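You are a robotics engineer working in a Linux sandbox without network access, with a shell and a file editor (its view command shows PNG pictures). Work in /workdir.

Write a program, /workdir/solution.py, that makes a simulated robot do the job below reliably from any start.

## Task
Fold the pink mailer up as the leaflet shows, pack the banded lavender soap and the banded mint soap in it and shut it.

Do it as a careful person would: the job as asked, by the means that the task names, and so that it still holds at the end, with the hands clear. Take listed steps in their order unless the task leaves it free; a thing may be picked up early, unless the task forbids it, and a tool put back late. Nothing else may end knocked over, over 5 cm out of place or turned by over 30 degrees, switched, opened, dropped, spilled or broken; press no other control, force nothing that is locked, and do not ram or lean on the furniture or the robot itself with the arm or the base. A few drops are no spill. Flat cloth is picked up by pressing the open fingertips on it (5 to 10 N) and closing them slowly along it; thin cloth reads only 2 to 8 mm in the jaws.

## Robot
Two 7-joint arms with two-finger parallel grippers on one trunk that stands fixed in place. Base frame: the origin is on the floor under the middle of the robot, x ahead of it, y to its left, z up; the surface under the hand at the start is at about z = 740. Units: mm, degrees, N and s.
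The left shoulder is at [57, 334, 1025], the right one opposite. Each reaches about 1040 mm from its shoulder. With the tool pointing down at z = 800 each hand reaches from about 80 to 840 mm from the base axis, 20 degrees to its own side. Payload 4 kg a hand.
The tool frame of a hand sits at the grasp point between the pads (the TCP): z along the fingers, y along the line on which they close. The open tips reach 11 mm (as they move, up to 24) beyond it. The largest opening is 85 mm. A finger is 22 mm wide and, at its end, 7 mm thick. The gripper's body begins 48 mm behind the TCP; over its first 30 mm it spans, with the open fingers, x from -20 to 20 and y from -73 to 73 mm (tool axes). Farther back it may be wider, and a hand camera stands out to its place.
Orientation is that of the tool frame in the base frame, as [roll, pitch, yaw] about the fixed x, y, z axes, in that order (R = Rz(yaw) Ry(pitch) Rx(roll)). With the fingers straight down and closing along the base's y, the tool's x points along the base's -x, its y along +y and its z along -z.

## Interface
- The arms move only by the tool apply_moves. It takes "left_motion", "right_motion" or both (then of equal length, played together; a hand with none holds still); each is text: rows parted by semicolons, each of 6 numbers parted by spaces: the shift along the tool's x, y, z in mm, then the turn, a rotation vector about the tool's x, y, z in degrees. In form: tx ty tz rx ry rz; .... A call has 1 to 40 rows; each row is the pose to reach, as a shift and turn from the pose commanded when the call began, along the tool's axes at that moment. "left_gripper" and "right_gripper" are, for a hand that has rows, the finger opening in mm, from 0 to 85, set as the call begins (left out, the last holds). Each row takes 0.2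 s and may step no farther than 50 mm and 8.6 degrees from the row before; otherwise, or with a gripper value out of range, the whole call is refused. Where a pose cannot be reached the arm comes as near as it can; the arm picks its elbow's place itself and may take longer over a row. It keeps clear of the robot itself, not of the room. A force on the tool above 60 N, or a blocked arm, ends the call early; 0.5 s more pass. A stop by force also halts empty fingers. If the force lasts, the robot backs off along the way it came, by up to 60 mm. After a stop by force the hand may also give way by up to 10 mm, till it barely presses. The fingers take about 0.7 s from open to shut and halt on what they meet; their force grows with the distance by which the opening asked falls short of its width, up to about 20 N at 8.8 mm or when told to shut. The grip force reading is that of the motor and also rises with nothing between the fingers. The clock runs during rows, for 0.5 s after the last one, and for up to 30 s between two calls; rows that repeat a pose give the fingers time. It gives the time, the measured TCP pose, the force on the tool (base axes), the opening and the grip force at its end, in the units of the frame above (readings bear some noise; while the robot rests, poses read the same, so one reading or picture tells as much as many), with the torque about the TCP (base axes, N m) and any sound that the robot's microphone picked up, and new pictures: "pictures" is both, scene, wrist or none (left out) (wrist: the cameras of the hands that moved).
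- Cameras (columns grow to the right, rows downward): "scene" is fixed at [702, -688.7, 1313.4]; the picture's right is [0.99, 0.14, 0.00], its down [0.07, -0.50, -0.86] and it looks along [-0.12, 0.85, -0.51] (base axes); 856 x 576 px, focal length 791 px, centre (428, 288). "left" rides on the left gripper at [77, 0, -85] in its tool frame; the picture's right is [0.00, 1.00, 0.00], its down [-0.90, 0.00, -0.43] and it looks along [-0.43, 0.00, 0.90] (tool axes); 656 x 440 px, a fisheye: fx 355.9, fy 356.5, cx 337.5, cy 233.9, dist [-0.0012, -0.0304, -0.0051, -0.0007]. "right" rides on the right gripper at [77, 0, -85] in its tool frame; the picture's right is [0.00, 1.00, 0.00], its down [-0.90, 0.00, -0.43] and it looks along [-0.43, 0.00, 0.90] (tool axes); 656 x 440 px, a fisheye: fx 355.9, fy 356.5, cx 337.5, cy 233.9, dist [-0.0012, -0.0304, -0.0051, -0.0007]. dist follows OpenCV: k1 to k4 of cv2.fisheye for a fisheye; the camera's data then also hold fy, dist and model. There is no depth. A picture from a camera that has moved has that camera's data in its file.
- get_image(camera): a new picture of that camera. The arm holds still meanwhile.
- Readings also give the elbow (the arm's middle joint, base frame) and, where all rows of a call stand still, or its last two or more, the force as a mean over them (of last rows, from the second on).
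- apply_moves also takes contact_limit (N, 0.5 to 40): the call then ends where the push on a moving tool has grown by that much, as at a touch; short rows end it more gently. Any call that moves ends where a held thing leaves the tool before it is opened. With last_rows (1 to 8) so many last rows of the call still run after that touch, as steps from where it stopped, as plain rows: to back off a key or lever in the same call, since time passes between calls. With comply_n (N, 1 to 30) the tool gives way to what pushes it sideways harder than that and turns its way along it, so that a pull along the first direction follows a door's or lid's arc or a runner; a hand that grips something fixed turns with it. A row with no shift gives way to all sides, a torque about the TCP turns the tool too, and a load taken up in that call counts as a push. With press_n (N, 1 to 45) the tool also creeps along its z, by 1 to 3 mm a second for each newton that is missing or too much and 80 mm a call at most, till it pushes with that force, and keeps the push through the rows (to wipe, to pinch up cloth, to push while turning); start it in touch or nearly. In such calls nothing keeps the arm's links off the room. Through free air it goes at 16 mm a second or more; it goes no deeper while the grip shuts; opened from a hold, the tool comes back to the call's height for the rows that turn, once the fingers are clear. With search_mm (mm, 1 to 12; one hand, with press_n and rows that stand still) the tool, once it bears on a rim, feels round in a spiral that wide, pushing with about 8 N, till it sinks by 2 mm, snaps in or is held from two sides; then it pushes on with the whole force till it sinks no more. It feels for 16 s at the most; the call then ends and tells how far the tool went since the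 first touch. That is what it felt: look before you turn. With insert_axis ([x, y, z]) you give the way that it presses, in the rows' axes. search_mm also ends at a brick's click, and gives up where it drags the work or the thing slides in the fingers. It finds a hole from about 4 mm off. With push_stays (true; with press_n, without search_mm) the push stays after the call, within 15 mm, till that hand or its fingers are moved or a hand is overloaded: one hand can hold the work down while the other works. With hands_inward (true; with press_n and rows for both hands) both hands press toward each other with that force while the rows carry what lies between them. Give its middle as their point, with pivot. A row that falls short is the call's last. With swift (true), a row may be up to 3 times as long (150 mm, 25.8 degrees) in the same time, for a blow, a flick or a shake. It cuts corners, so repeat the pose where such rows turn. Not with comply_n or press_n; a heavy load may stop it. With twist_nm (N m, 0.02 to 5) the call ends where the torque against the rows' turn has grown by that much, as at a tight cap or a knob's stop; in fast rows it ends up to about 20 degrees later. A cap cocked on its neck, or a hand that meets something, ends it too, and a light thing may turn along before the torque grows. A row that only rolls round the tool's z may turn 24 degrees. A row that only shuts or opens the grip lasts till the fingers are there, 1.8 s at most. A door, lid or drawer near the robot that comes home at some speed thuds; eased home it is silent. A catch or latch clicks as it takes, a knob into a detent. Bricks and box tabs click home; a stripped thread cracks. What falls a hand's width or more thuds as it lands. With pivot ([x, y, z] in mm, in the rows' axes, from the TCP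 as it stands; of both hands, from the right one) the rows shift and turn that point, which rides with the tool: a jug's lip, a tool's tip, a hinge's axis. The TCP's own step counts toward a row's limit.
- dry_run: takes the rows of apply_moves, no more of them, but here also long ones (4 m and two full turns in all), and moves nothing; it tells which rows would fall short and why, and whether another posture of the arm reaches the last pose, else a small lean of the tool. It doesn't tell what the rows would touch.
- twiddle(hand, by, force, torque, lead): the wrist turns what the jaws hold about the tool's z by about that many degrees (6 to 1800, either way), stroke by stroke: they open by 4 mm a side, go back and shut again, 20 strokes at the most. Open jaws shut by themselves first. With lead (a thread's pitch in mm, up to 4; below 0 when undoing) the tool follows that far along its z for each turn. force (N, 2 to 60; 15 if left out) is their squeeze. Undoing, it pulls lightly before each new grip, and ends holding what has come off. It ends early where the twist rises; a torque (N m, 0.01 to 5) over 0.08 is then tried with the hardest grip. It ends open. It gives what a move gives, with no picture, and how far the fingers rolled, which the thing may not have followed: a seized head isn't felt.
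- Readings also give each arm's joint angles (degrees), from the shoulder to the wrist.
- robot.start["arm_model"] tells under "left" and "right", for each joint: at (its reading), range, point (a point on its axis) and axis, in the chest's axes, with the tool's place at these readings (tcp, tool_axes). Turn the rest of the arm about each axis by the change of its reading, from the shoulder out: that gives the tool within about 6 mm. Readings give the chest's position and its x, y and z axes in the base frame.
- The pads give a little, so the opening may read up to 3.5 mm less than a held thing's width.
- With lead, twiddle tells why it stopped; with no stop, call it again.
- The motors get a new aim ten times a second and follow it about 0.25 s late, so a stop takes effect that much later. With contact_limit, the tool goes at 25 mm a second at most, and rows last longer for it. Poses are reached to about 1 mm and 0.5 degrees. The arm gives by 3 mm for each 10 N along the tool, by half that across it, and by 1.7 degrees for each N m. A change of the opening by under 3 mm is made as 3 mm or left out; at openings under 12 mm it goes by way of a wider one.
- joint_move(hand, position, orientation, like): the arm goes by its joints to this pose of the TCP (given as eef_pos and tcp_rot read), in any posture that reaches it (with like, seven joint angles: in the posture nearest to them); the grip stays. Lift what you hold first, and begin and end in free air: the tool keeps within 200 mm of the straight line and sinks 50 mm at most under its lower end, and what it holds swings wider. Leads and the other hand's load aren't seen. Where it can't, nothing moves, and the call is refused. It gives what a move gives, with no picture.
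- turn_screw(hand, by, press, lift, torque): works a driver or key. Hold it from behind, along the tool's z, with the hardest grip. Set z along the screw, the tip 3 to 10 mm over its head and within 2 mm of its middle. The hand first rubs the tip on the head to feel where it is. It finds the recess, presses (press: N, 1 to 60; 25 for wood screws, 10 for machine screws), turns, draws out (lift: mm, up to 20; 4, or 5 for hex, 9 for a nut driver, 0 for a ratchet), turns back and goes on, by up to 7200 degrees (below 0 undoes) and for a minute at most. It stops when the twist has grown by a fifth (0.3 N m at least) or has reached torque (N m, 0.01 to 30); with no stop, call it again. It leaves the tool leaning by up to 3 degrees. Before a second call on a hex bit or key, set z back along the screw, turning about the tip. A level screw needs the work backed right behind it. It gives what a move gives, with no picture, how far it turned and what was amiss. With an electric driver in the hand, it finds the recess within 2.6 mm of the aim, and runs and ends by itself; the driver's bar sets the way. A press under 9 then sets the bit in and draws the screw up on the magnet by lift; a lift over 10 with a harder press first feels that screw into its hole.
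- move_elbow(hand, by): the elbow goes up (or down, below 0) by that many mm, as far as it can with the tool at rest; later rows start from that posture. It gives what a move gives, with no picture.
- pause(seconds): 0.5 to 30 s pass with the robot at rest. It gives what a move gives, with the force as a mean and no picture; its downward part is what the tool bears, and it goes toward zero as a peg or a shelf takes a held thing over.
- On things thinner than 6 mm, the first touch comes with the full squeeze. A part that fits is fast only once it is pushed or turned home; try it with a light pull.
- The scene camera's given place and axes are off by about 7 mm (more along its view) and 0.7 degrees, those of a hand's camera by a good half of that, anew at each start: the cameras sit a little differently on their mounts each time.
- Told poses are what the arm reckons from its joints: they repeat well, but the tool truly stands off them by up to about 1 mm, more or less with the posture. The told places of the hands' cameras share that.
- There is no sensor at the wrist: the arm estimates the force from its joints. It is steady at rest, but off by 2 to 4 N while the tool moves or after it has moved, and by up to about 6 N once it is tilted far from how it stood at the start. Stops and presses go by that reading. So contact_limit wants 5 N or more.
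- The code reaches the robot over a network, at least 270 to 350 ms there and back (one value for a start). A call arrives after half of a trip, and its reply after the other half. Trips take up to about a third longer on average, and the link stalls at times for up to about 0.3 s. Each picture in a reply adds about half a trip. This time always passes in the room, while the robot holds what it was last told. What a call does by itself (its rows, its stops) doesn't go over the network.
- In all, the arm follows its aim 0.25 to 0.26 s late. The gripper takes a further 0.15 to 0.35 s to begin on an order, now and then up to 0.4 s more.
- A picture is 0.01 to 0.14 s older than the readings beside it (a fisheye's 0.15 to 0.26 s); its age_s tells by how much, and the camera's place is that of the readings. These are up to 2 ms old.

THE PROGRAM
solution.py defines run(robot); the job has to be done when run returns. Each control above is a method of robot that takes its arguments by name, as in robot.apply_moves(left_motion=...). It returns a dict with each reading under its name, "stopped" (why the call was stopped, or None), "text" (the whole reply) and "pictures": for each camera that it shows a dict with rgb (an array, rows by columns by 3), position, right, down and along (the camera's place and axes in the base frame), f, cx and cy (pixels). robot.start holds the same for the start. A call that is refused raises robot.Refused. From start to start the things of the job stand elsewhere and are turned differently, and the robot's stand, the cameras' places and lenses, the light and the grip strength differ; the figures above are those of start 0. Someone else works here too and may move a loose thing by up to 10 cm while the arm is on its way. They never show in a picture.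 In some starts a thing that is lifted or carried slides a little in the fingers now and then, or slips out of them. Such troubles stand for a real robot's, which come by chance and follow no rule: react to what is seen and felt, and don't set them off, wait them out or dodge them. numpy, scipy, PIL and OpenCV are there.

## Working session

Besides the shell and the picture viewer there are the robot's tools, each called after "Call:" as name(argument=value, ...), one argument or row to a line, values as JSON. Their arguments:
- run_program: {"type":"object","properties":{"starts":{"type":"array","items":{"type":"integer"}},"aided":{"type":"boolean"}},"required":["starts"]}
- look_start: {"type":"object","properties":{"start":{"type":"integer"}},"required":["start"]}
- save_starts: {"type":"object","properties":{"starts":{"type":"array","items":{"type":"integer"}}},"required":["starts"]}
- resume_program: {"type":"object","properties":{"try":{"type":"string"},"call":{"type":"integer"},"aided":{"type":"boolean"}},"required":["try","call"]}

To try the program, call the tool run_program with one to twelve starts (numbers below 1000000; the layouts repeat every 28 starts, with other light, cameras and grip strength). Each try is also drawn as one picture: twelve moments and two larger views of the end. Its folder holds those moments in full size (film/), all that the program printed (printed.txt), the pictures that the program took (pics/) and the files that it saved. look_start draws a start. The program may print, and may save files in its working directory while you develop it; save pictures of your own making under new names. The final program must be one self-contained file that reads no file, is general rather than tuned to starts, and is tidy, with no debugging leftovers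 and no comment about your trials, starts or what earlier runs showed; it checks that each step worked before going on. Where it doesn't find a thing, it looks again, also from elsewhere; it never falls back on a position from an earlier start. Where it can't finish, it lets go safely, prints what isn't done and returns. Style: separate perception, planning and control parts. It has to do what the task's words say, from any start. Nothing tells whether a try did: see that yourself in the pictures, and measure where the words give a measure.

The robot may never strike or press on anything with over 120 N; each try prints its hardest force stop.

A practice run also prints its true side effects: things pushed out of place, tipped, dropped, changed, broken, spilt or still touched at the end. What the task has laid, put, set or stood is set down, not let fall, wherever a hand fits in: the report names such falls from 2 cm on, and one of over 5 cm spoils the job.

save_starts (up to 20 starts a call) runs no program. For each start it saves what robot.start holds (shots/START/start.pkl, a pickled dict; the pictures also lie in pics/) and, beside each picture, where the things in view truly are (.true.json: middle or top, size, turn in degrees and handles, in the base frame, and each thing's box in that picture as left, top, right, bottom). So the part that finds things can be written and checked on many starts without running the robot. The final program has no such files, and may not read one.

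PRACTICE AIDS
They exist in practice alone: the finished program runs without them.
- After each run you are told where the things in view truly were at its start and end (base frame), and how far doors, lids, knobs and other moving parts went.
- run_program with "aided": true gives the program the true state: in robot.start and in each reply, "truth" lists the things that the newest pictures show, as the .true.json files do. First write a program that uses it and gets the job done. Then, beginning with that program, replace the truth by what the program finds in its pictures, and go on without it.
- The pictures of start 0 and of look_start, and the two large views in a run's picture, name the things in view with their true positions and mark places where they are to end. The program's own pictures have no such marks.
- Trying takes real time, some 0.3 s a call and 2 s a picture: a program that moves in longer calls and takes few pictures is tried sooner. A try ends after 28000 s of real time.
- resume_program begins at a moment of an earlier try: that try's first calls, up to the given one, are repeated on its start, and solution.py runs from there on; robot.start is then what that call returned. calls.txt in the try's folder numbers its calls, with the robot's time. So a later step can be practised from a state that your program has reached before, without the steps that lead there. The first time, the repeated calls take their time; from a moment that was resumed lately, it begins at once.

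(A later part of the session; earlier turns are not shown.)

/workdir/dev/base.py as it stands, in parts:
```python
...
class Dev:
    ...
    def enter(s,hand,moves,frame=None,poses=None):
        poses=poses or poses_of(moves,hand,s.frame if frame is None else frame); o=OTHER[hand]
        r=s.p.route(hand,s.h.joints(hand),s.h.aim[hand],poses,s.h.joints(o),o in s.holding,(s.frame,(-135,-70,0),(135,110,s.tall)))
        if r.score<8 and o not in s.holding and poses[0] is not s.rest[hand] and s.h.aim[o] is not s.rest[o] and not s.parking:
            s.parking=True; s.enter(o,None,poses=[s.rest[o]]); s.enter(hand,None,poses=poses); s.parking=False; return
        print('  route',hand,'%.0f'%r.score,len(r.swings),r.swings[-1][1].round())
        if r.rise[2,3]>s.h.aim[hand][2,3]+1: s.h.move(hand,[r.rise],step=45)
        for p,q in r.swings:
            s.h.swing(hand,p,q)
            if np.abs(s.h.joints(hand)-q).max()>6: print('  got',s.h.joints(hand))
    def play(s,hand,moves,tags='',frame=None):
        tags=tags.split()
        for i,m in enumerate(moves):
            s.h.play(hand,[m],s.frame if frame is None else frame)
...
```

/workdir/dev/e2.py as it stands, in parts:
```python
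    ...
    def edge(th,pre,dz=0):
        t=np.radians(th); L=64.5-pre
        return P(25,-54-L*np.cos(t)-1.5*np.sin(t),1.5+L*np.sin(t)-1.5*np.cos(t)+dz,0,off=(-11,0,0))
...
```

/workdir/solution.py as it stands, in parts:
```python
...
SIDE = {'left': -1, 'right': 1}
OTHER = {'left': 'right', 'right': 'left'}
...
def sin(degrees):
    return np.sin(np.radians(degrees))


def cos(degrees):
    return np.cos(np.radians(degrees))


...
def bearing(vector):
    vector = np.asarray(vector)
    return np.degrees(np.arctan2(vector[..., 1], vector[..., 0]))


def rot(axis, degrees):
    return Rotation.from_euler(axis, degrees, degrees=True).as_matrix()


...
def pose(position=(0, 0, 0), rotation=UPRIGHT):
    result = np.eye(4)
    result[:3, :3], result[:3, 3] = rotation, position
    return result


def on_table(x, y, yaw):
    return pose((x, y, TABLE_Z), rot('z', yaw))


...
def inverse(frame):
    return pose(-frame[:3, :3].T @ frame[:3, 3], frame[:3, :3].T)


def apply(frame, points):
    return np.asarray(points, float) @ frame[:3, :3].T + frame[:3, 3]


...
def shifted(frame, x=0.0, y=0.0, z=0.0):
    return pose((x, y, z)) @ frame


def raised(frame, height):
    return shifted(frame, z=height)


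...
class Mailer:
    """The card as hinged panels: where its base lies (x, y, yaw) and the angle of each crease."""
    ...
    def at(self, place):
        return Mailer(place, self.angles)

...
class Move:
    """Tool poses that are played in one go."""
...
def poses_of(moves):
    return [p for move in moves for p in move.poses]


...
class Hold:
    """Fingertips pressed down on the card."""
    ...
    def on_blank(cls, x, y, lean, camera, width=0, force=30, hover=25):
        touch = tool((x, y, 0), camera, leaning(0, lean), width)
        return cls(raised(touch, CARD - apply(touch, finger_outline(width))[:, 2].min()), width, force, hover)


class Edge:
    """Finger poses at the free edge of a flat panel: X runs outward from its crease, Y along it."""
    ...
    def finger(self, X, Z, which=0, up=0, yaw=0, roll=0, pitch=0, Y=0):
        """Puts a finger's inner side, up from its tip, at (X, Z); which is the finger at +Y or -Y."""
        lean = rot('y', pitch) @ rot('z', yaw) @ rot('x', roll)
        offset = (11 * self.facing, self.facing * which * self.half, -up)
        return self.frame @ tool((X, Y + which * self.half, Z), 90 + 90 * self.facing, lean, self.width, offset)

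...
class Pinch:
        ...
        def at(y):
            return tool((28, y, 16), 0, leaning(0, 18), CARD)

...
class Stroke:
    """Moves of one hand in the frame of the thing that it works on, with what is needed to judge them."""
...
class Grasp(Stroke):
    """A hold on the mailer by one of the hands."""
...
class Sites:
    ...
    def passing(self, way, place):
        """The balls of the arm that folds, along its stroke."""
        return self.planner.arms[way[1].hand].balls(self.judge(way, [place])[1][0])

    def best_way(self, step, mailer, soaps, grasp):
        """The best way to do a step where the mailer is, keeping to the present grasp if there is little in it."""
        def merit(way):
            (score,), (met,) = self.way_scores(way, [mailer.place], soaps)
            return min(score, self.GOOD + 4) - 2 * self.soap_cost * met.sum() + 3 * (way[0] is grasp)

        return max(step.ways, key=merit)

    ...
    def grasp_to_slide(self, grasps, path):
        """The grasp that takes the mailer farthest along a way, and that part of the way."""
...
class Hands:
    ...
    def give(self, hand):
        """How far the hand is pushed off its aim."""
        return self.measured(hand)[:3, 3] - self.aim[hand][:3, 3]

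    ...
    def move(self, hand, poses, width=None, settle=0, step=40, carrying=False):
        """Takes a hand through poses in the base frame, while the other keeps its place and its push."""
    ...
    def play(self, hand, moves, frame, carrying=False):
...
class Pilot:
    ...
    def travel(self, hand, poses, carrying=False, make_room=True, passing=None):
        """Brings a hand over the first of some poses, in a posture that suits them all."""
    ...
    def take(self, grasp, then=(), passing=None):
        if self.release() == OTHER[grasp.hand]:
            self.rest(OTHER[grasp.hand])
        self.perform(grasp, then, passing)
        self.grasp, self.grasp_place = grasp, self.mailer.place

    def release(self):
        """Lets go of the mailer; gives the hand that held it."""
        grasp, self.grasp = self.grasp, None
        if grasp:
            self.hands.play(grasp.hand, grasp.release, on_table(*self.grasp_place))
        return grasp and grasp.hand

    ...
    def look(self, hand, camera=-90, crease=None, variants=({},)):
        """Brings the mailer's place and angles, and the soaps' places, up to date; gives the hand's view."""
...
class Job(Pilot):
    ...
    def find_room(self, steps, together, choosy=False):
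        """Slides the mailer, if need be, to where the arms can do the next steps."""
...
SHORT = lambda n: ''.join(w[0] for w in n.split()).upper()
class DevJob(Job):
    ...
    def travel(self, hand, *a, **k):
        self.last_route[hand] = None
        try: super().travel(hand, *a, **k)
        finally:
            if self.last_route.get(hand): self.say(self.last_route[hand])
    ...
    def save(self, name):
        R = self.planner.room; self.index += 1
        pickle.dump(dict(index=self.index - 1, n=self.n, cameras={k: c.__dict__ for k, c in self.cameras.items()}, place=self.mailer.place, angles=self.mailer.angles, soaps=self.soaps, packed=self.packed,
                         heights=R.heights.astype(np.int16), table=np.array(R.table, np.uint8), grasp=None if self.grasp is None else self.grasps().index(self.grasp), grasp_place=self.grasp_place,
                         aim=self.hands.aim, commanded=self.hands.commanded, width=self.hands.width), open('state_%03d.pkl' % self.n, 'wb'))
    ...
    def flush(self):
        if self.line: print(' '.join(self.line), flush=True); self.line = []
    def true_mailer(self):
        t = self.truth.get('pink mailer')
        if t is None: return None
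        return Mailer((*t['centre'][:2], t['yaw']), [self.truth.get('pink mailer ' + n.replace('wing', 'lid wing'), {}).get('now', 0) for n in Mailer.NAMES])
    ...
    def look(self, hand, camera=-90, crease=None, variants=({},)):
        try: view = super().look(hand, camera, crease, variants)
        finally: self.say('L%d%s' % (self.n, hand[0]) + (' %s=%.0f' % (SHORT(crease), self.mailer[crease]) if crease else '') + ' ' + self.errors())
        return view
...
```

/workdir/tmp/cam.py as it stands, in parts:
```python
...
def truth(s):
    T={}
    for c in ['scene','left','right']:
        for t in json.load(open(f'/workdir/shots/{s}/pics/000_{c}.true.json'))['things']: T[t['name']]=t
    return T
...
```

```bash
cd /workdir && cat > tmp/x8.py <<'E'
def experiment(J):
    H=J.hands; hand='right'
    def true():
        return J.true_mailer().place
    J.look('right')
    sign=1
    for force,step,angle in ((16,16,32),(6,16,32),(30,16,32),(16,3,32),(3,16,32),(16,45,32)):
        J.mailer=J.mailer.at(true())
        gs=[Grasp(hand, Hold.on_blank(120, 0, 0, camera, 85, force=force), side) for side in SIDE for camera in (0,180)]
        g,_=J.sites.grasp_to_slide(gs,np.array([J.mailer.place]*2))
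        J.take(g); p0=true(); now=H.aim[hand]; c=now[:3,3]*(1,1,0)
        f=H.reading[hand+'_force'][2]
        for s in (1,-1):
            now=H.aim[hand]; t=H.reading['time_s']; p0=true()
            H.move(hand,[pose(c,rot('z',s*a))@pose(-c)@now for a in np.linspace(0,angle,5)[1:]],step=step)
            p1=true(); m0=apply(inverse(on_table(*p0)),c+(0,0,740)); m1=apply(inverse(on_table(*p1)),c+(0,0,740))
            print('force',force,'F %.0f'%f,'step',step,'turned %.0f of %d'%(p1[2]-p0[2],s*angle),'slip',m1-m0,'t %.1f'%(H.reading['time_s']-t),flush=True)
        for s in (1,-1):
            now=H.aim[hand]; p0=true(); c=now[:3,3]*(1,1,0)
            H.move(hand,[shifted(now,-50*s)],step=step); p1=true()
            print('    shift',-50*s,'slip',apply(inverse(on_table(*p1)),c+(-50*s,0,740))-apply(inverse(on_table(*p0)),c+(0,0,740)),'turn %.0f'%(p1[2]-p0[2]),flush=True)
        J.release(); J.line=[]
E
./mk runs/056_start304/state_018.pkl tmp/x8.py && python -c "import ast;ast.parse(open('/workdir/solution.py').read())"
```

```text
(no output)
```

Call:
resume_program(
  try="056_start304",
  call=18,
  aided=true,
)

```text
start 304: the program ran to its end; ended at 159 s after 52 calls; force stops 0; side effects: none; picture: runs/057_start304/film.png
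truly, at the start (base frame, mm): pink mailer middle [674.0, 11.0, 741.0], turned 103.0 degrees; banded lavender soap middle [565.0, 241.0, 749.0], turned 38.0 degrees; pink mailer inside top [670.0, 10.0, 743.0], turned 103.0 degrees; banded mint soap middle [897.0, 29.0, 749.0], turned 16.0 degrees; pink mailer left lid wing middle [531.0, -126.0, 741.0], turned to 0.0 degrees (shut 90.0, open 0.0); pink mailer left back ear middle [617.0, -114.0, 741.0], turned to 0.0 degrees (shut 90.0, open 0.0); pink mailer lid middle [507.0, -28.0, 741.0], turned to -0.0 degrees (shut 90.0, open 0.0); pink mailer tuck flap middle [428.0, -47.0, 741.0], turned to -0.0 degrees (shut 90.0, open 0.0); pink mailer back wall middle [590.0, -9.0, 741.0], turned to -0.0 degrees (shut 90.0, open 0.0); pink mailer left outer wall middle [702.0, -107.0, 741.0], turned to -0.0 degrees (shut 90.0, open 0.0); pink mailer left wall top middle [710.0, -141.0, 741.0], turned to 0.0 degrees (shut 90.0, open 0.0); pink mailer left inner wall middle [719.0, -176.0, 741.0], turned to 0.0 degrees (shut 90.0, open 0.0); pink mailer right inner wall middle [630.0, 198.0, 741.0], turned to 0.0 degrees (shut 90.0, open 0.0); pink mailer right lid wing middle [484.0, 70.0, 741.0], turned to 0.0 degrees (shut 90.0, open 0.0); pink mailer right wall top middle [638.0, 164.0, 741.0], turned to 0.0 degrees (shut 90.0, open 0.0); leaflet middle [817.0, 332.0, 873.0], turned -45.0 degrees
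truly, at the end (base frame, mm): pink mailer middle [653.0, 25.0, 742.0], turned 109.0 degrees; banded lavender soap middle [548.0, 265.0, 749.0], turned 22.0 degrees; pink mailer inside top [649.0, 24.0, 743.0], turned 109.0 degrees; banded mint soap middle [897.0, 29.0, 749.0], turned 16.0 degrees; pink mailer left outer wall middle [692.0, -90.0, 742.0], turned to -0.0 degrees (shut 90.0, open 0.0); pink mailer left wall top middle [703.0, -124.0, 742.0], turned to 0.9 degrees (shut 90.0, open 0.0); pink mailer left inner wall middle [714.0, -157.0, 742.0], turned to 0.2 degrees (shut 90.0, open 0.0); pink mailer left front ear middle [768.0, -51.0, 742.0], turned to 0.2 degrees (shut 90.0, open 0.0); pink mailer left back ear middle [607.0, -105.0, 742.0], turned to 1.1 degrees (shut 90.0, open 0.0); pink mailer front wall middle [735.0, 52.0, 742.0], turned to 0.1 degrees (shut 90.0, open 0.0); pink mailer back wall middle [571.0, -3.0, 742.0], turned to 0.0 degrees (shut 90.0, open 0.0); pink mailer left lid wing middle [523.0, -125.0, 742.0], turned to 0.1 degrees (shut 90.0, open 0.0); pink mailer lid middle [491.0, -30.0, 742.0], turned to -0.0 degrees (shut 90.0, open 0.0); short mould wall middle [815.0, -298.0, 761.0], turned -135.0 degrees; pink mailer right outer wall middle [615.0, 140.0, 742.0], turned to -0.0 degrees (shut 90.0, open 0.0); pink mailer right front ear middle [699.0, 155.0, 742.0], turned to 0.0 degrees (shut 90.0, open 0.0)
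truly, parts that move: pink mailer left lid wing turns from 90 (shut) to 0 (open) degrees: 0 at the start, 0 to 0.1 on the way, 0.1 at the end; pink mailer left back ear turns from 90 (shut) to 0 (open) degrees: 0 at the start, 0 to 1.1 on the way, 1.1 at the end; pink mailer lid turns from 90 (shut) to 0 (open) degrees: -0 at the start, -0 to -0 on the way, -0 at the end; pink mailer tuck flap turns from 90 (shut) to 0 (open) degrees: -0 at the start, -0 to -0 on the way, -0 at the end; pink mailer back wall turns from 90 (shut) to 0 (open) degrees: -0 at the start, -0.1 to -0 on the way, 0 at the end; pink mailer left outer wall turns from 90 (shut) to 0 (open) degrees: -0 at the start, -0.1 to -0 on the way, -0 at the end; pink mailer left wall top turns from 90 (shut) to 0 (open) degrees: 0 at the start, 0 to 1.1 on the way, 0.9 at the end; pink mailer left inner wall turns from 90 (shut) to 0 (open) degrees: 0 at the start, 0 to 0.2 on the way, 0.2 at the end
force 16 F 10 step 16 turned 2 of 32 slip [1.5 1.7 0. ] t 1.6
force 16 F 10 step 16 turned -2 of -32 slip [-0.3 -1.   0. ] t 1.7
    shift -50 slip [ 2.9 15.6  0. ] turn -4
    shift 50 slip [ -6.8 -16.7   0. ] turn 5
force 6 F 4 step 16 turned 1 of 32 slip [2.7 0.4 0. ] t 1.7
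force 6 F 4 step 16 turned -2 of -32 slip [-9.5 -0.9  0. ] t 1.6
    shift -50 slip [ 5.  20.8  0. ] turn -4
    shift 50 slip [ -6.5 -22.5   0. ] turn 4
force 30 F 16 step 16 turned 5 of 32 slip [0.9 2.  0. ] t 1.6
force 30 F 16 step 16 turned 0 of -32 slip [0. 0. 0.] t 1.7
    shift -50 slip [ 3.8 19.6  0. ] turn -3
    shift 50 slip [ -8.1 -16.6   0. ] turn -1
force 16 F 8 step 3 turned 4 of 32 slip [2.6 2.4 0. ] t 3.2
force 16 F 8 step 3 turned -1 of -32 slip [ 0.3 -1.1  0. ] t 3.2
    shift -50 slip [ 2.2 11.9  0. ] turn -2
    shift 50 slip [ -6.4 -11.7   0. ] turn 2
force 3 F 4 step 16 turned 0 of 32 slip [ 1.6 -1.5  0. ] t 1.6
force 3 F 4 step 16 turned -1 of -32 slip [-4.5  0.3  0. ] t 1.7
    shift -50 slip [ 4.9 18.2  0. ] turn -3
    shift 50 slip [ -7.1 -25.8   0. ] turn 3
force 16 F 9 step 45 turned 5 of 32 slip [2.7 2.1 0. ] t 1.8
force 16 F 9 step 45 turned -1 of -32 slip [1.  0.8 0. ] t 1.6
    shift -50 slip [ 3.5 14.8  0. ] turn -4
    shift 50 slip [ -7.6 -24.9   0. ] turn 2
FW0 BW0 L-0 TF-0 LOW-0 LWT1 LIW0 LFE0 LBE1 LW0 ROW-0 RWT0 RIW0 RFE0 RBE0 RW0
calls 70 sim 159 real 152 {'apply_moves': [50, 96]}
```

```bash
cd /workdir && cat > tmp/x8.py <<'E'
def experiment(J):
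    H=J.hands; hand='right'
    def true():
        return J.true_mailer().place
    J.look('right')
    for x,lean,force,radius,laps in ((120,0,16,10,2),(120,0,16,20,1),(120,0,16,5,3),(92,0,16,0,0),(92,0,16,10,2),(210,0,16,0,0),(210,0,16,10,2),(120,25,16,0,0),(120,25,16,10,2),(0,0,16,10,2)):
        J.mailer=J.mailer.at(true())
        gs=[Grasp(hand, Hold.on_blank(x, 0, lean, camera, 85 if x<200 else 80, force=force), side) for side in SIDE for camera in (0,180)]
        g,_=J.sites.grasp_to_slide(gs,np.array([J.mailer.place]*2))
        J.take(g); p0=true(); now=H.aim[hand]; c=now[:3,3]*(1,1,0); angle=32; out='x%d lean%d r%d laps%d F%.0f:'%(x,lean,radius,laps,H.reading[hand+'_force'][2])
        for s in (1,-1):
            now=H.aim[hand]; t=H.reading['time_s']; p0=true()
            H.move(hand,[shifted(pose(c,rot('z',s*angle*u))@pose(-c)@now,radius*sin(360*laps*u),radius*(1-cos(360*laps*u))) for u in np.linspace(0,1,max(5,6*laps+1))[1:]],step=25)
            p1=true(); m0=apply(inverse(on_table(*p0)),c+(0,0,740)); m1=apply(inverse(on_table(*p1)),c+(0,0,740))
            out+=' turned %.0f slip %s t %.1f;'%(p1[2]-p0[2],(m1-m0)[:2].round(),H.reading['time_s']-t)
        for s in (1,-1):
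            now=H.aim[hand]; p0=true(); c=now[:3,3]*(1,1,0)
            H.move(hand,[shifted(now,-50*s)],step=16); p1=true()
            out+=' shift slip %s turn %.0f;'%((apply(inverse(on_table(*p1)),c+(-50*s,0,740))-apply(inverse(on_table(*p0)),c+(0,0,740)))[:2].round(),p1[2]-p0[2])
        print(out,flush=True)
        J.release(); J.line=[]
E
./mk runs/056_start304/state_018.pkl tmp/x8.py && python -c "import ast;ast.parse(open('/workdir/solution.py').read())"
```

```text
(no output)
```

Call:
resume_program(
  try="056_start304",
  call=18,
  aided=true,
)

```text
start 304: the program ran to its end; ended at 198 s after 67 calls; force stops 0; side effects: mailer left side is still touched; picture: runs/058_start304/film.png
truly, at the start (base frame, mm): pink mailer middle [674.0, 11.0, 741.0], turned 103.0 degrees; banded lavender soap middle [565.0, 241.0, 749.0], turned 38.0 degrees; pink mailer inside top [670.0, 10.0, 743.0], turned 103.0 degrees; banded mint soap middle [897.0, 29.0, 749.0], turned 16.0 degrees; pink mailer left lid wing middle [531.0, -126.0, 741.0], turned to 0.0 degrees (shut 90.0, open 0.0); pink mailer left back ear middle [617.0, -114.0, 741.0], turned to 0.0 degrees (shut 90.0, open 0.0); pink mailer lid middle [507.0, -28.0, 741.0], turned to -0.0 degrees (shut 90.0, open 0.0); pink mailer tuck flap middle [428.0, -47.0, 741.0], turned to -0.0 degrees (shut 90.0, open 0.0); pink mailer back wall middle [590.0, -9.0, 741.0], turned to -0.0 degrees (shut 90.0, open 0.0); pink mailer left outer wall middle [702.0, -107.0, 741.0], turned to -0.0 degrees (shut 90.0, open 0.0); pink mailer left wall top middle [710.0, -141.0, 741.0], turned to 0.0 degrees (shut 90.0, open 0.0); pink mailer left inner wall middle [719.0, -176.0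, 741.0], turned to 0.0 degrees (shut 90.0, open 0.0); pink mailer right inner wall middle [630.0, 198.0, 741.0], turned to 0.0 degrees (shut 90.0, open 0.0); pink mailer right lid wing middle [484.0, 70.0, 741.0], turned to 0.0 degrees (shut 90.0, open 0.0); pink mailer right wall top middle [638.0, 164.0, 741.0], turned to 0.0 degrees (shut 90.0, open 0.0); leaflet middle [817.0, 332.0, 873.0], turned -45.0 degrees
truly, at the end (base frame, mm): pink mailer middle [666.0, 37.0, 741.0], turned 117.0 degrees; banded lavender soap middle [547.0, 268.0, 749.0], turned 22.0 degrees; pink mailer inside top [662.0, 35.0, 743.0], turned 117.0 degrees; banded mint soap middle [897.0, 29.0, 749.0], turned 16.0 degrees; pink mailer left outer wall middle [721.0, -71.0, 741.0], turned to -0.0 degrees (shut 90.0, open 0.0); pink mailer left wall top middle [737.0, -103.0, 741.0], turned to 0.2 degrees (shut 90.0, open 0.0); pink mailer left inner wall middle [754.0, -134.0, 742.0], turned to 0.1 degrees (shut 90.0, open 0.0); pink mailer left back ear middle [640.0, -99.0, 742.0], turned to 0.5 degrees (shut 90.0, open 0.0); pink mailer left front ear middle [791.0, -21.0, 742.0], turned to 0.2 degrees (shut 90.0, open 0.0); pink mailer back wall middle [589.0, -3.0, 741.0], turned to -0.0 degrees (shut 90.0, open 0.0); pink mailer front wall middle [742.0, 76.0, 742.0], turned to 0.1 degrees (shut 90.0, open 0.0); pink mailer left lid wing middle [559.0, -132.0, 742.0], turned to 0.1 degrees (shut 90.0, open 0.0); pink mailer lid middle [513.0, -42.0, 741.0], turned to 0.0 degrees (shut 90.0, open 0.0); short mould wall middle [938.0, -174.0, 761.0], turned -135.0 degrees; short mould wall middle [815.0, -298.0, 761.0], turned -135.0 degrees; pink mailer right outer wall middle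 [610.0, 144.0, 741.0], turned to -0.0 degrees (shut 90.0, open 0.0)
truly, parts that move: pink mailer left lid wing turns from 90 (shut) to 0 (open) degrees: 0 at the start, 0 to 0.2 on the way, 0.1 at the end; pink mailer left back ear turns from 90 (shut) to 0 (open) degrees: 0 at the start, 0 to 1.2 on the way, 0.5 at the end; pink mailer lid turns from 90 (shut) to 0 (open) degrees: -0 at the start, -0 to 0.1 on the way, 0 at the end; pink mailer tuck flap turns from 90 (shut) to 0 (open) degrees: -0 at the start, -0 to -0 on the way, -0 at the end; pink mailer back wall turns from 90 (shut) to 0 (open) degrees: -0 at the start, -0.2 to -0 on the way, -0 at the end; pink mailer left outer wall turns from 90 (shut) to 0 (open) degrees: -0 at the start, -0 to -0 on the way, -0 at the end; pink mailer left wall top turns from 90 (shut) to 0 (open) degrees: 0 at the start, -0.1 to 1.1 on the way, 0.2 at the end; pink mailer left inner wall turns from 90 (shut) to 0 (open) degrees: 0 at the start, 0 to 0.1 on the way, 0.1 at the end
x120 lean0 r10 laps2 F8: turned 13 slip [1. 9.] t 3.2; turned -14 slip [-4. -3.] t 3.2; shift slip [ 5. 14.] turn -2; shift slip [ -7. -26.] turn 3;
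x120 lean0 r20 laps1 F11: turned 12 slip [-3.  9.] t 2.0; turned -9 slip [-3. -1.] t 2.0; shift slip [6. 9.] turn -4; shift slip [-4. -9.] turn 2;
x120 lean0 r5 laps3 F9: turned 17 slip [-0.  5.] t 4.4; turned -16 slip [-4. -2.] t 4.5; shift slip [ 5. 16.] turn -2; shift slip [ -7. -21.] turn 3;
x92 lean0 r0 laps0 F9: turned 11 slip [2. 2.] t 1.6; turned -8 slip [0. 1.] t 1.6; shift slip [ 6. 24.] turn -2; shift slip [ -9. -21.] turn 3;
x92 lean0 r10 laps2 F10: turned 15 slip [-0.  5.] t 3.2; turned -16 slip [1. 0.] t 3.2; shift slip [ 9. 26.] turn -2; shift slip [ -8. -22.] turn 3;
x210 lean0 r0 laps0 F9: turned 4 slip [1. 1.] t 1.6; turned -3 slip [-1.  0.] t 1.6; shift slip [ 6. 23.] turn -3; shift slip [-11. -15.] turn 5;
x210 lean0 r10 laps2 F9: turned 10 slip [-1.  2.] t 3.2; turned -10 slip [-5. -7.] t 3.2; shift slip [11. 22.] turn -3; shift slip [-14.  -9.] turn 6;
G80r rtr-9(j-8)
Traceback (most recent call last):
  File "solution.py", line 2164, in run
    try: experiment(job) if 'experiment' in globals() else job.run()
         ~~~~~~~~~~^^^^^
  File "solution.py", line 2203, in experiment
    H.move(hand,[shifted(pose(c,rot('z',s*angle*u))@pose(-c)@now,radius*sin(360*laps*u),radius*(1-cos(360*laps*u))) for u in np.linspace(0,1,max(5,6*laps+1))[1:]],step=25)
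    ~~~~~~^^^^^^^^^^^^^^^^^^^^^^^^^^^^^^^^^^^^^^^^^^^^^^^^^^^^^^^^^^^^^^^^^^^^^^^^^^^^^^^^^^^^^^^^^^^^^^^^^^^^^^^^^^^^^^^^^^^^^^^^^^^^^^^^^^^^^^^^^^^^^^^^^^^^^^^^^^^^^^^^^
  File "solution.py", line 1646, in move
    raise Trouble(f'the {hand} hand fell short of a pose')
<run_path>.Trouble: the right hand fell short of a pose

FW0 BW0 L0 TF-0 LOW-0 LWT0 LIW0 LFE0 LBE0 LW0 ROW-0 RWT0 RIW0 RFE0 RBE0 RW0
calls 85 sim 198 real 184 {'apply_moves': [62, 123], 'joint_move': [3, 10]}
```

```bash
cd /workdir && cat > tmp/x9.py <<'E'
def pry2(edge, lead, squeeze, rise, follow, z0=-0.5, wait=1, spin=0.0):
    yaw, X = 6 * lead, edge.length
    roll = lambda h: lead * np.degrees(np.arcsin(h / 2 / edge.half))
    def spun(hand_pose, which, x):
        pivot = np.array([x, which * edge.half, rise])
        return edge.frame @ pose((-spin,0,0)) @ pose(pivot, rot('z', -yaw)) @ pose(-pivot) @ inverse(edge.frame) @ hand_pose
    meet = [edge.finger(X + gap, z, lead, yaw=yaw) for gap, z in ((8, 8), (6,3),(4, z0), (0,z0), (-squeeze, z0))]
    meet += meet[-1:] * wait
    lift = [edge.finger(X - squeeze - follow * z / rise, z + z0, lead, yaw=yaw, roll=roll(z)) for z in (rise / 2, rise)]
    lift.append(spun(lift[-1], lead, X - squeeze - follow))
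    lift.append(spun(lift[-1], -lead, X - squeeze - follow - spin))
    return meet, lift, roll(rise)
def experiment(J):
    H=J.hands; step=J.recipe.walls[2]; ahead=J.recipe.walls[2:]+J.recipe.lid
    if J.grasp is None or J.grasp not in [w[0] for w in step.ways]:
        J.find_room(ahead,1)
        grasp,stroke=way=J.sites.best_way(step,J.mailer,list(J.soaps.values()),J.grasp)
        J.take(grasp,passing=J.sites.passing(way,J.mailer.place)); J.look(stroke.hand); J.flush(); J.save('x'); J.index-=1
    hand=OTHER[J.grasp.hand]; edge=Edge(0, 250, 0, 71.5, 12, camera_inward=True)
    def rep(tag):
        t=J.true_mailer(); a=dict(zip(map(SHORT,Mailer.NAMES),t.angles)); h=196*sin(a['BW'])+131*sin(a['L'])+26*sin(a['TF'])
        F=J.mailer.frame; d=apply(inverse(F),apply(t.frame,(71.5,250,0)))-(71.5,250,0)
        return '%s h%.1f x%.1f g%s F%s'%(tag,h,d[0],F[:3,:3].T@H.give(hand),(F[:3,:3].T@H.reading[hand+'_force']).round())
    def trial(tag,parts):
        J.mailer=J.mailer.at(J.true_mailer().place); F=J.mailer.frame
        s=Stroke(hand,[Move([edge.finger(79.5,20)],12)]+[Move(p) for p in parts]+[Move([shifted(parts[-1][-1],25,0,10),edge.finger(95,40)])])
        if H.aim[hand][2,3]>850: J.travel(hand,[F@p for p in poses_of(J.recipe.walls[2].ways[hand=='right'][1].moves)])
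        out=[]
        for i,m in enumerate(s.moves):
            H.play(hand,[m],F)
            if 0<i<len(s.moves)-1: out.append(rep(''))
        print(tag,'|'.join(out),rep('  end')[:11],flush=True)
    def under(roll,inw,n=2):
        return [edge.finger(edge.length - inw - more, 183 * sin(a), -1, up, -6 * left, roll * left, pitch, Y=183 * (cos(a) - 1))
                 for a, up, pitch, left, more in ((3.5, 5, 8, 0.7, 1), (5, 5, 22, 0.3, 2), (7, 8, 37, 0, 2))[:n]]
    m,l,r=pry2(edge,1,4.5,7,1,wait=0)
    trial('steps',[m,l[:2],l[2:3],l[3:]])
    trial('old',[m,l,under(r,5.5)])
    m,l,r=pry2(edge,1,4.5,7,1)
    trial('one',[m+l+under(r,5.5)])
    m,l,r=pry2(edge,1,3,7,3,spin=1)
    trial('follow',[m+l+under(r,8)])
    m,l,r=pry2(edge,1,4.5,7,1,z0=-2)
    trial('low',[m,l[:2],l[2:],under(r,5.5)])
    m,l,r=pry2(edge,1,4.5,7,1,z0=0.7)
    trial('high',[m,l[:2],l[2:],under(r,5.5)])
    print(J.true_mailer().place)
E
./mk runs/056_start299/state_106.pkl tmp/x9.py && python -c "import ast;ast.parse(open('/workdir/solution.py').read())"
```

```text
(no output)
```

Call:
resume_program(
  try="056_start299",
  call=106,
  aided=true,
)

```text
start 299: the program ran to its end; ended at 406 s after 55 calls; force stops 0; side effects: mailer is still touched; picture: runs/059_start299/film.png
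truly, at the start (base frame, mm): pink mailer middle [455.0, -587.0, 741.0], turned -44.0 degrees; banded lavender soap middle [605.0, -272.0, 749.0], turned 54.0 degrees; pink mailer inside top [457.0, -584.0, 743.0], turned -44.0 degrees; banded mint soap middle [695.0, -720.0, 749.0], turned 105.0 degrees; pink mailer back wall middle [515.0, -524.0, 741.0], turned to -0.0 degrees (shut 90.0, open 0.0); pink mailer left back ear middle [436.0, -450.0, 741.0], turned to 0.0 degrees (shut 90.0, open 0.0); pink mailer left outer wall middle [368.0, -502.0, 741.0], turned to -0.0 degrees (shut 90.0, open 0.0); pink mailer left wall top middle [342.0, -477.0, 741.0], turned to 0.0 degrees (shut 90.0, open 0.0); pink mailer front wall middle [395.0, -648.0, 741.0], turned to 0.0 degrees (shut 90.0, open 0.0); pink mailer left front ear middle [317.0, -572.0, 741.0], turned to -0.0 degrees (shut 90.0, open 0.0); pink mailer left lid wing middle [501.0, -393.0, 741.0], turned to 0.0 degrees (shut 90.0, open 0.0); pink mailer lid middle [574.0, -463.0, 741.0], turned to -0.0 degrees (shut 90.0, open 0.0); pink mailer left inner wall middle [317.0, -453.0, 741.0], turned to 0.0 degrees (shut 90.0, open 0.0); pink mailer right back ear middle [592.0, -601.0, 741.0], turned to 0.0 degrees (shut 90.0, open 0.0); pink mailer right outer wall middle [542.0, -671.0, 741.0], turned to -0.0 degrees (shut 90.0, open 0.0); pink mailer right front ear middle [474.0, -723.0, 741.0], turned to -0.0 degrees (shut 90.0, open 0.0)
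truly, at the end (base frame, mm): pink mailer middle [381.0, -364.0, 741.0], turned -77.0 degrees; banded lavender soap middle [341.0, -801.0, 749.0], turned -60.0 degrees; pink mailer inside top [385.0, -363.0, 743.0], turned -77.0 degrees; banded mint soap middle [695.0, -720.0, 749.0], turned 105.0 degrees; pink mailer front wall middle [323.0, -377.0, 773.0], turned to 80.3 degrees (shut 90.0, open 0.0); pink mailer back wall middle [465.0, -344.0, 741.0], turned to 0.0 degrees (shut 90.0, open 0.0); pink mailer right lid wing middle [570.0, -424.0, 742.0], turned to 0.1 degrees (shut 90.0, open 0.0); pink mailer right outer wall middle [408.0, -481.0, 742.0], turned to 0.1 degrees (shut 90.0, open 0.0); pink mailer left outer wall middle [354.0, -246.0, 742.0], turned to 0.0 degrees (shut 90.0, open 0.0); pink mailer right front ear middle [345.0, -483.0, 772.0], turned to -5.0 degrees (shut 90.0, open 0.0); pink mailer tuck flap middle [627.0, -307.0, 741.0], turned to 0.0 degrees (shut 90.0, open 0.0); pink mailer left front ear middle [297.0, -271.0, 772.0], turned to -5.0 degrees (shut 90.0, open 0.0); pink mailer right back ear middle [488.0, -451.0, 742.0], turned to 0.3 degrees (shut 90.0, open 0.0); pink mailer left back ear middle [440.0, -239.0, 742.0], turned to 0.3 degrees (shut 90.0, open 0.0); pink mailer lid middle [548.0, -325.0, 742.0], turned to -0.0 degrees (shut 90.0, open 0.0); pink mailer right wall top middle [416.0, -516.0, 742.0], turned to 0.4 degrees (shut 90.0, open 0.0)
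truly, parts that move: pink mailer back wall turns from 90 (shut) to 0 (open) degrees: -0 at the start, -0 to 0.7 on the way, 0 at the end; pink mailer left back ear turns from 90 (shut) to 0 (open) degrees: 0 at the start, 0 to 0.3 on the way, 0.3 at the end; pink mailer left outer wall turns from 90 (shut) to 0 (open) degrees: -0 at the start, -0 to 0.1 on the way, 0 at the end; pink mailer left wall top turns from 90 (shut) to 0 (open) degrees: 0 at the start, -0.1 to 0 on the way, -0.1 at the end; pink mailer front wall turns from 90 (shut) to 0 (open) degrees: 0 at the start, 0 to 143.2 on the way, 80.3 at the end; pink mailer left front ear turns from 90 (shut) to 0 (open) degrees: -0 at the start, -18.2 to -0 on the way, -5 at the end; pink mailer left lid wing turns from 90 (shut) to 0 (open) degrees: 0 at the start, 0 to 0.2 on the way, 0.2 at the end; pink mailer lid turns from 90 (shut) to 0 (open) degrees: -0 at the start, -0 to 0.8 on the way, -0 at the end
G108l L118r e(0.9 0.0 0.5) slidel [ 408. -341.  -89.]>[ 380. -360.  -90.] L123r e(1.1 0.2 0.1) G125l L131r e(1.4 1.3 0.2)
steps  h0.0 x-3.4 g[ 2.5 -0.   0.5] F[3. 0. 1.]| h0.9 x-3.4 g[-0.3  0.   0. ] F[-1.  1. -1.]| h0.9 x-7.8 g[ 0.5 -0.1  0.1] F[ 3.  1. -0.]| h1.0 x-7.8 g[-0.3 -0.1  0.1] F[ 3.  1. -1.]   end h0.7 
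old  h0.5 x-4.4 g[1.8 0.4 0.7] F[3. 1. 1.]| h1.1 x-4.4 g[ 0.7 -0.1  0.5] F[ 1.  0. -1.]| h0.5 x-8.8 g[-1.2  0.3  1. ] F[-1.  1. -0.]   end h0.5 
one  h0.9 x-8.8 g[0.3 0.6 0.4] F[-1.  1. -2.]   end h0.7 
follow  h0.3 x-12.3 g[ 0.3 -0.4  0.4] F[-1. -0. -0.]   end h0.3 
low  h0.0 x0.0 g[3.2 0.5 2.1] F[4. 3. 1.]| h4.3 x-4.4 g[1.8 1.  1.6] F[3. 3. 0.]| h2.0 x-4.4 g[0.8 0.3 1.4] F[1. 2. 0.]| h0.5 x-8.8 g[0.6 0.1 0.6] F[-0.  1. -1.]   end h0.5 
high  h0.8 x-4.4 g[1.9 0.1 0.7] F[ 3. -0. -2.]| h1.0 x-4.4 g[ 0.2  0.3 -0.1] F[-0.  3. -2.]| h0.0 x-4.4 g[ 0.7 -0.  -0.3] F[ 3.  1. -1.]| h0.0 x-8.8 g[-0.3 -0.5 -0.5] F[-0.  0. -1.]   end h0.0 
[ 381. -364.  -77.]
FW80 BW0 L-0 TF0 LOW0 LWT-0 LIW-0 LFE-5 LBE0 LW0 ROW0 RWT0 RIW0 RFE-5 RBE0 RW0
calls 161 sim 406 real 169 {'apply_moves': [47, 121], 'joint_move': [2, 29]}
```

```bash
cd /workdir && ls runs/059_start299/*.pkl && python - <<'E'
s=open('/workdir/tmp/x9.py').read()
a=s.index("    def rep(tag):"); b=s.index("    def trial(")
s=s[:a]+'''    def tplace():
        b=np.array(J.truth['pink mailer']['centre'][:2]); f=np.array(J.truth['pink mailer tuck flap']['centre'][:2]); return np.r_[b,bearing(f-b)-90]
    def rep(tag):
        t=J.true_mailer(); a=dict(zip(map(SHORT,Mailer.NAMES),t.angles)); h=196*sin(a['BW'])+131*sin(a['L'])+26*sin(a['TF'])
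        F=J.mailer.frame; d=apply(inverse(F),apply(on_table(*tplace()),(71.5,250,0)))-(71.5,250,0)
        return '%s h%.1f x%.1f g%s F%s'%(tag,h,d[0],F[:3,:3].T@H.give(hand),(F[:3,:3].T@H.reading[hand+'_force']).round())
'''+s[b:]
s=s.replace("J.mailer.at(J.true_mailer().place)","J.mailer.at(tplace())")
a=s.index("    m,l,r=pry2(edge,1,4.5,7,1,wait=0)")
s=s[:a]+'''    o=OTHER[hand]
    print('place',tplace(),J.mailer.place)
    for extra in (0,7):
        H.move(o,[raised(H.aim[o],-extra)],settle=2); print('hold',H.reading[o+'_force'],H.give(o))
        m,l,r=pry2(edge,1,4.5,7,1,wait=0)
        trial('push',[m,m[-1:],m[-1:]*5,[edge.finger(71.5-9,-0.5,1,yaw=6)]])
        trial('old',[m,l,under(r,5.5)])
        m,l,r=pry2(edge,1,2,7,5,spin=1.5,wait=0)
        trial('follow',[m+l[:2],l[2:]])
        trial('follow1',[m+l+under(r,11)])
    print(tplace())
'''
open('/workdir/tmp/x9.py','w').write(s)
E
./mk runs/059_start299/state_131.pkl tmp/x9.py && python -c "import ast;ast.parse(open('/workdir/solution.py').read())"
```

```text
runs/059_start299/log.pkl
runs/059_start299/state_131.pkl
```

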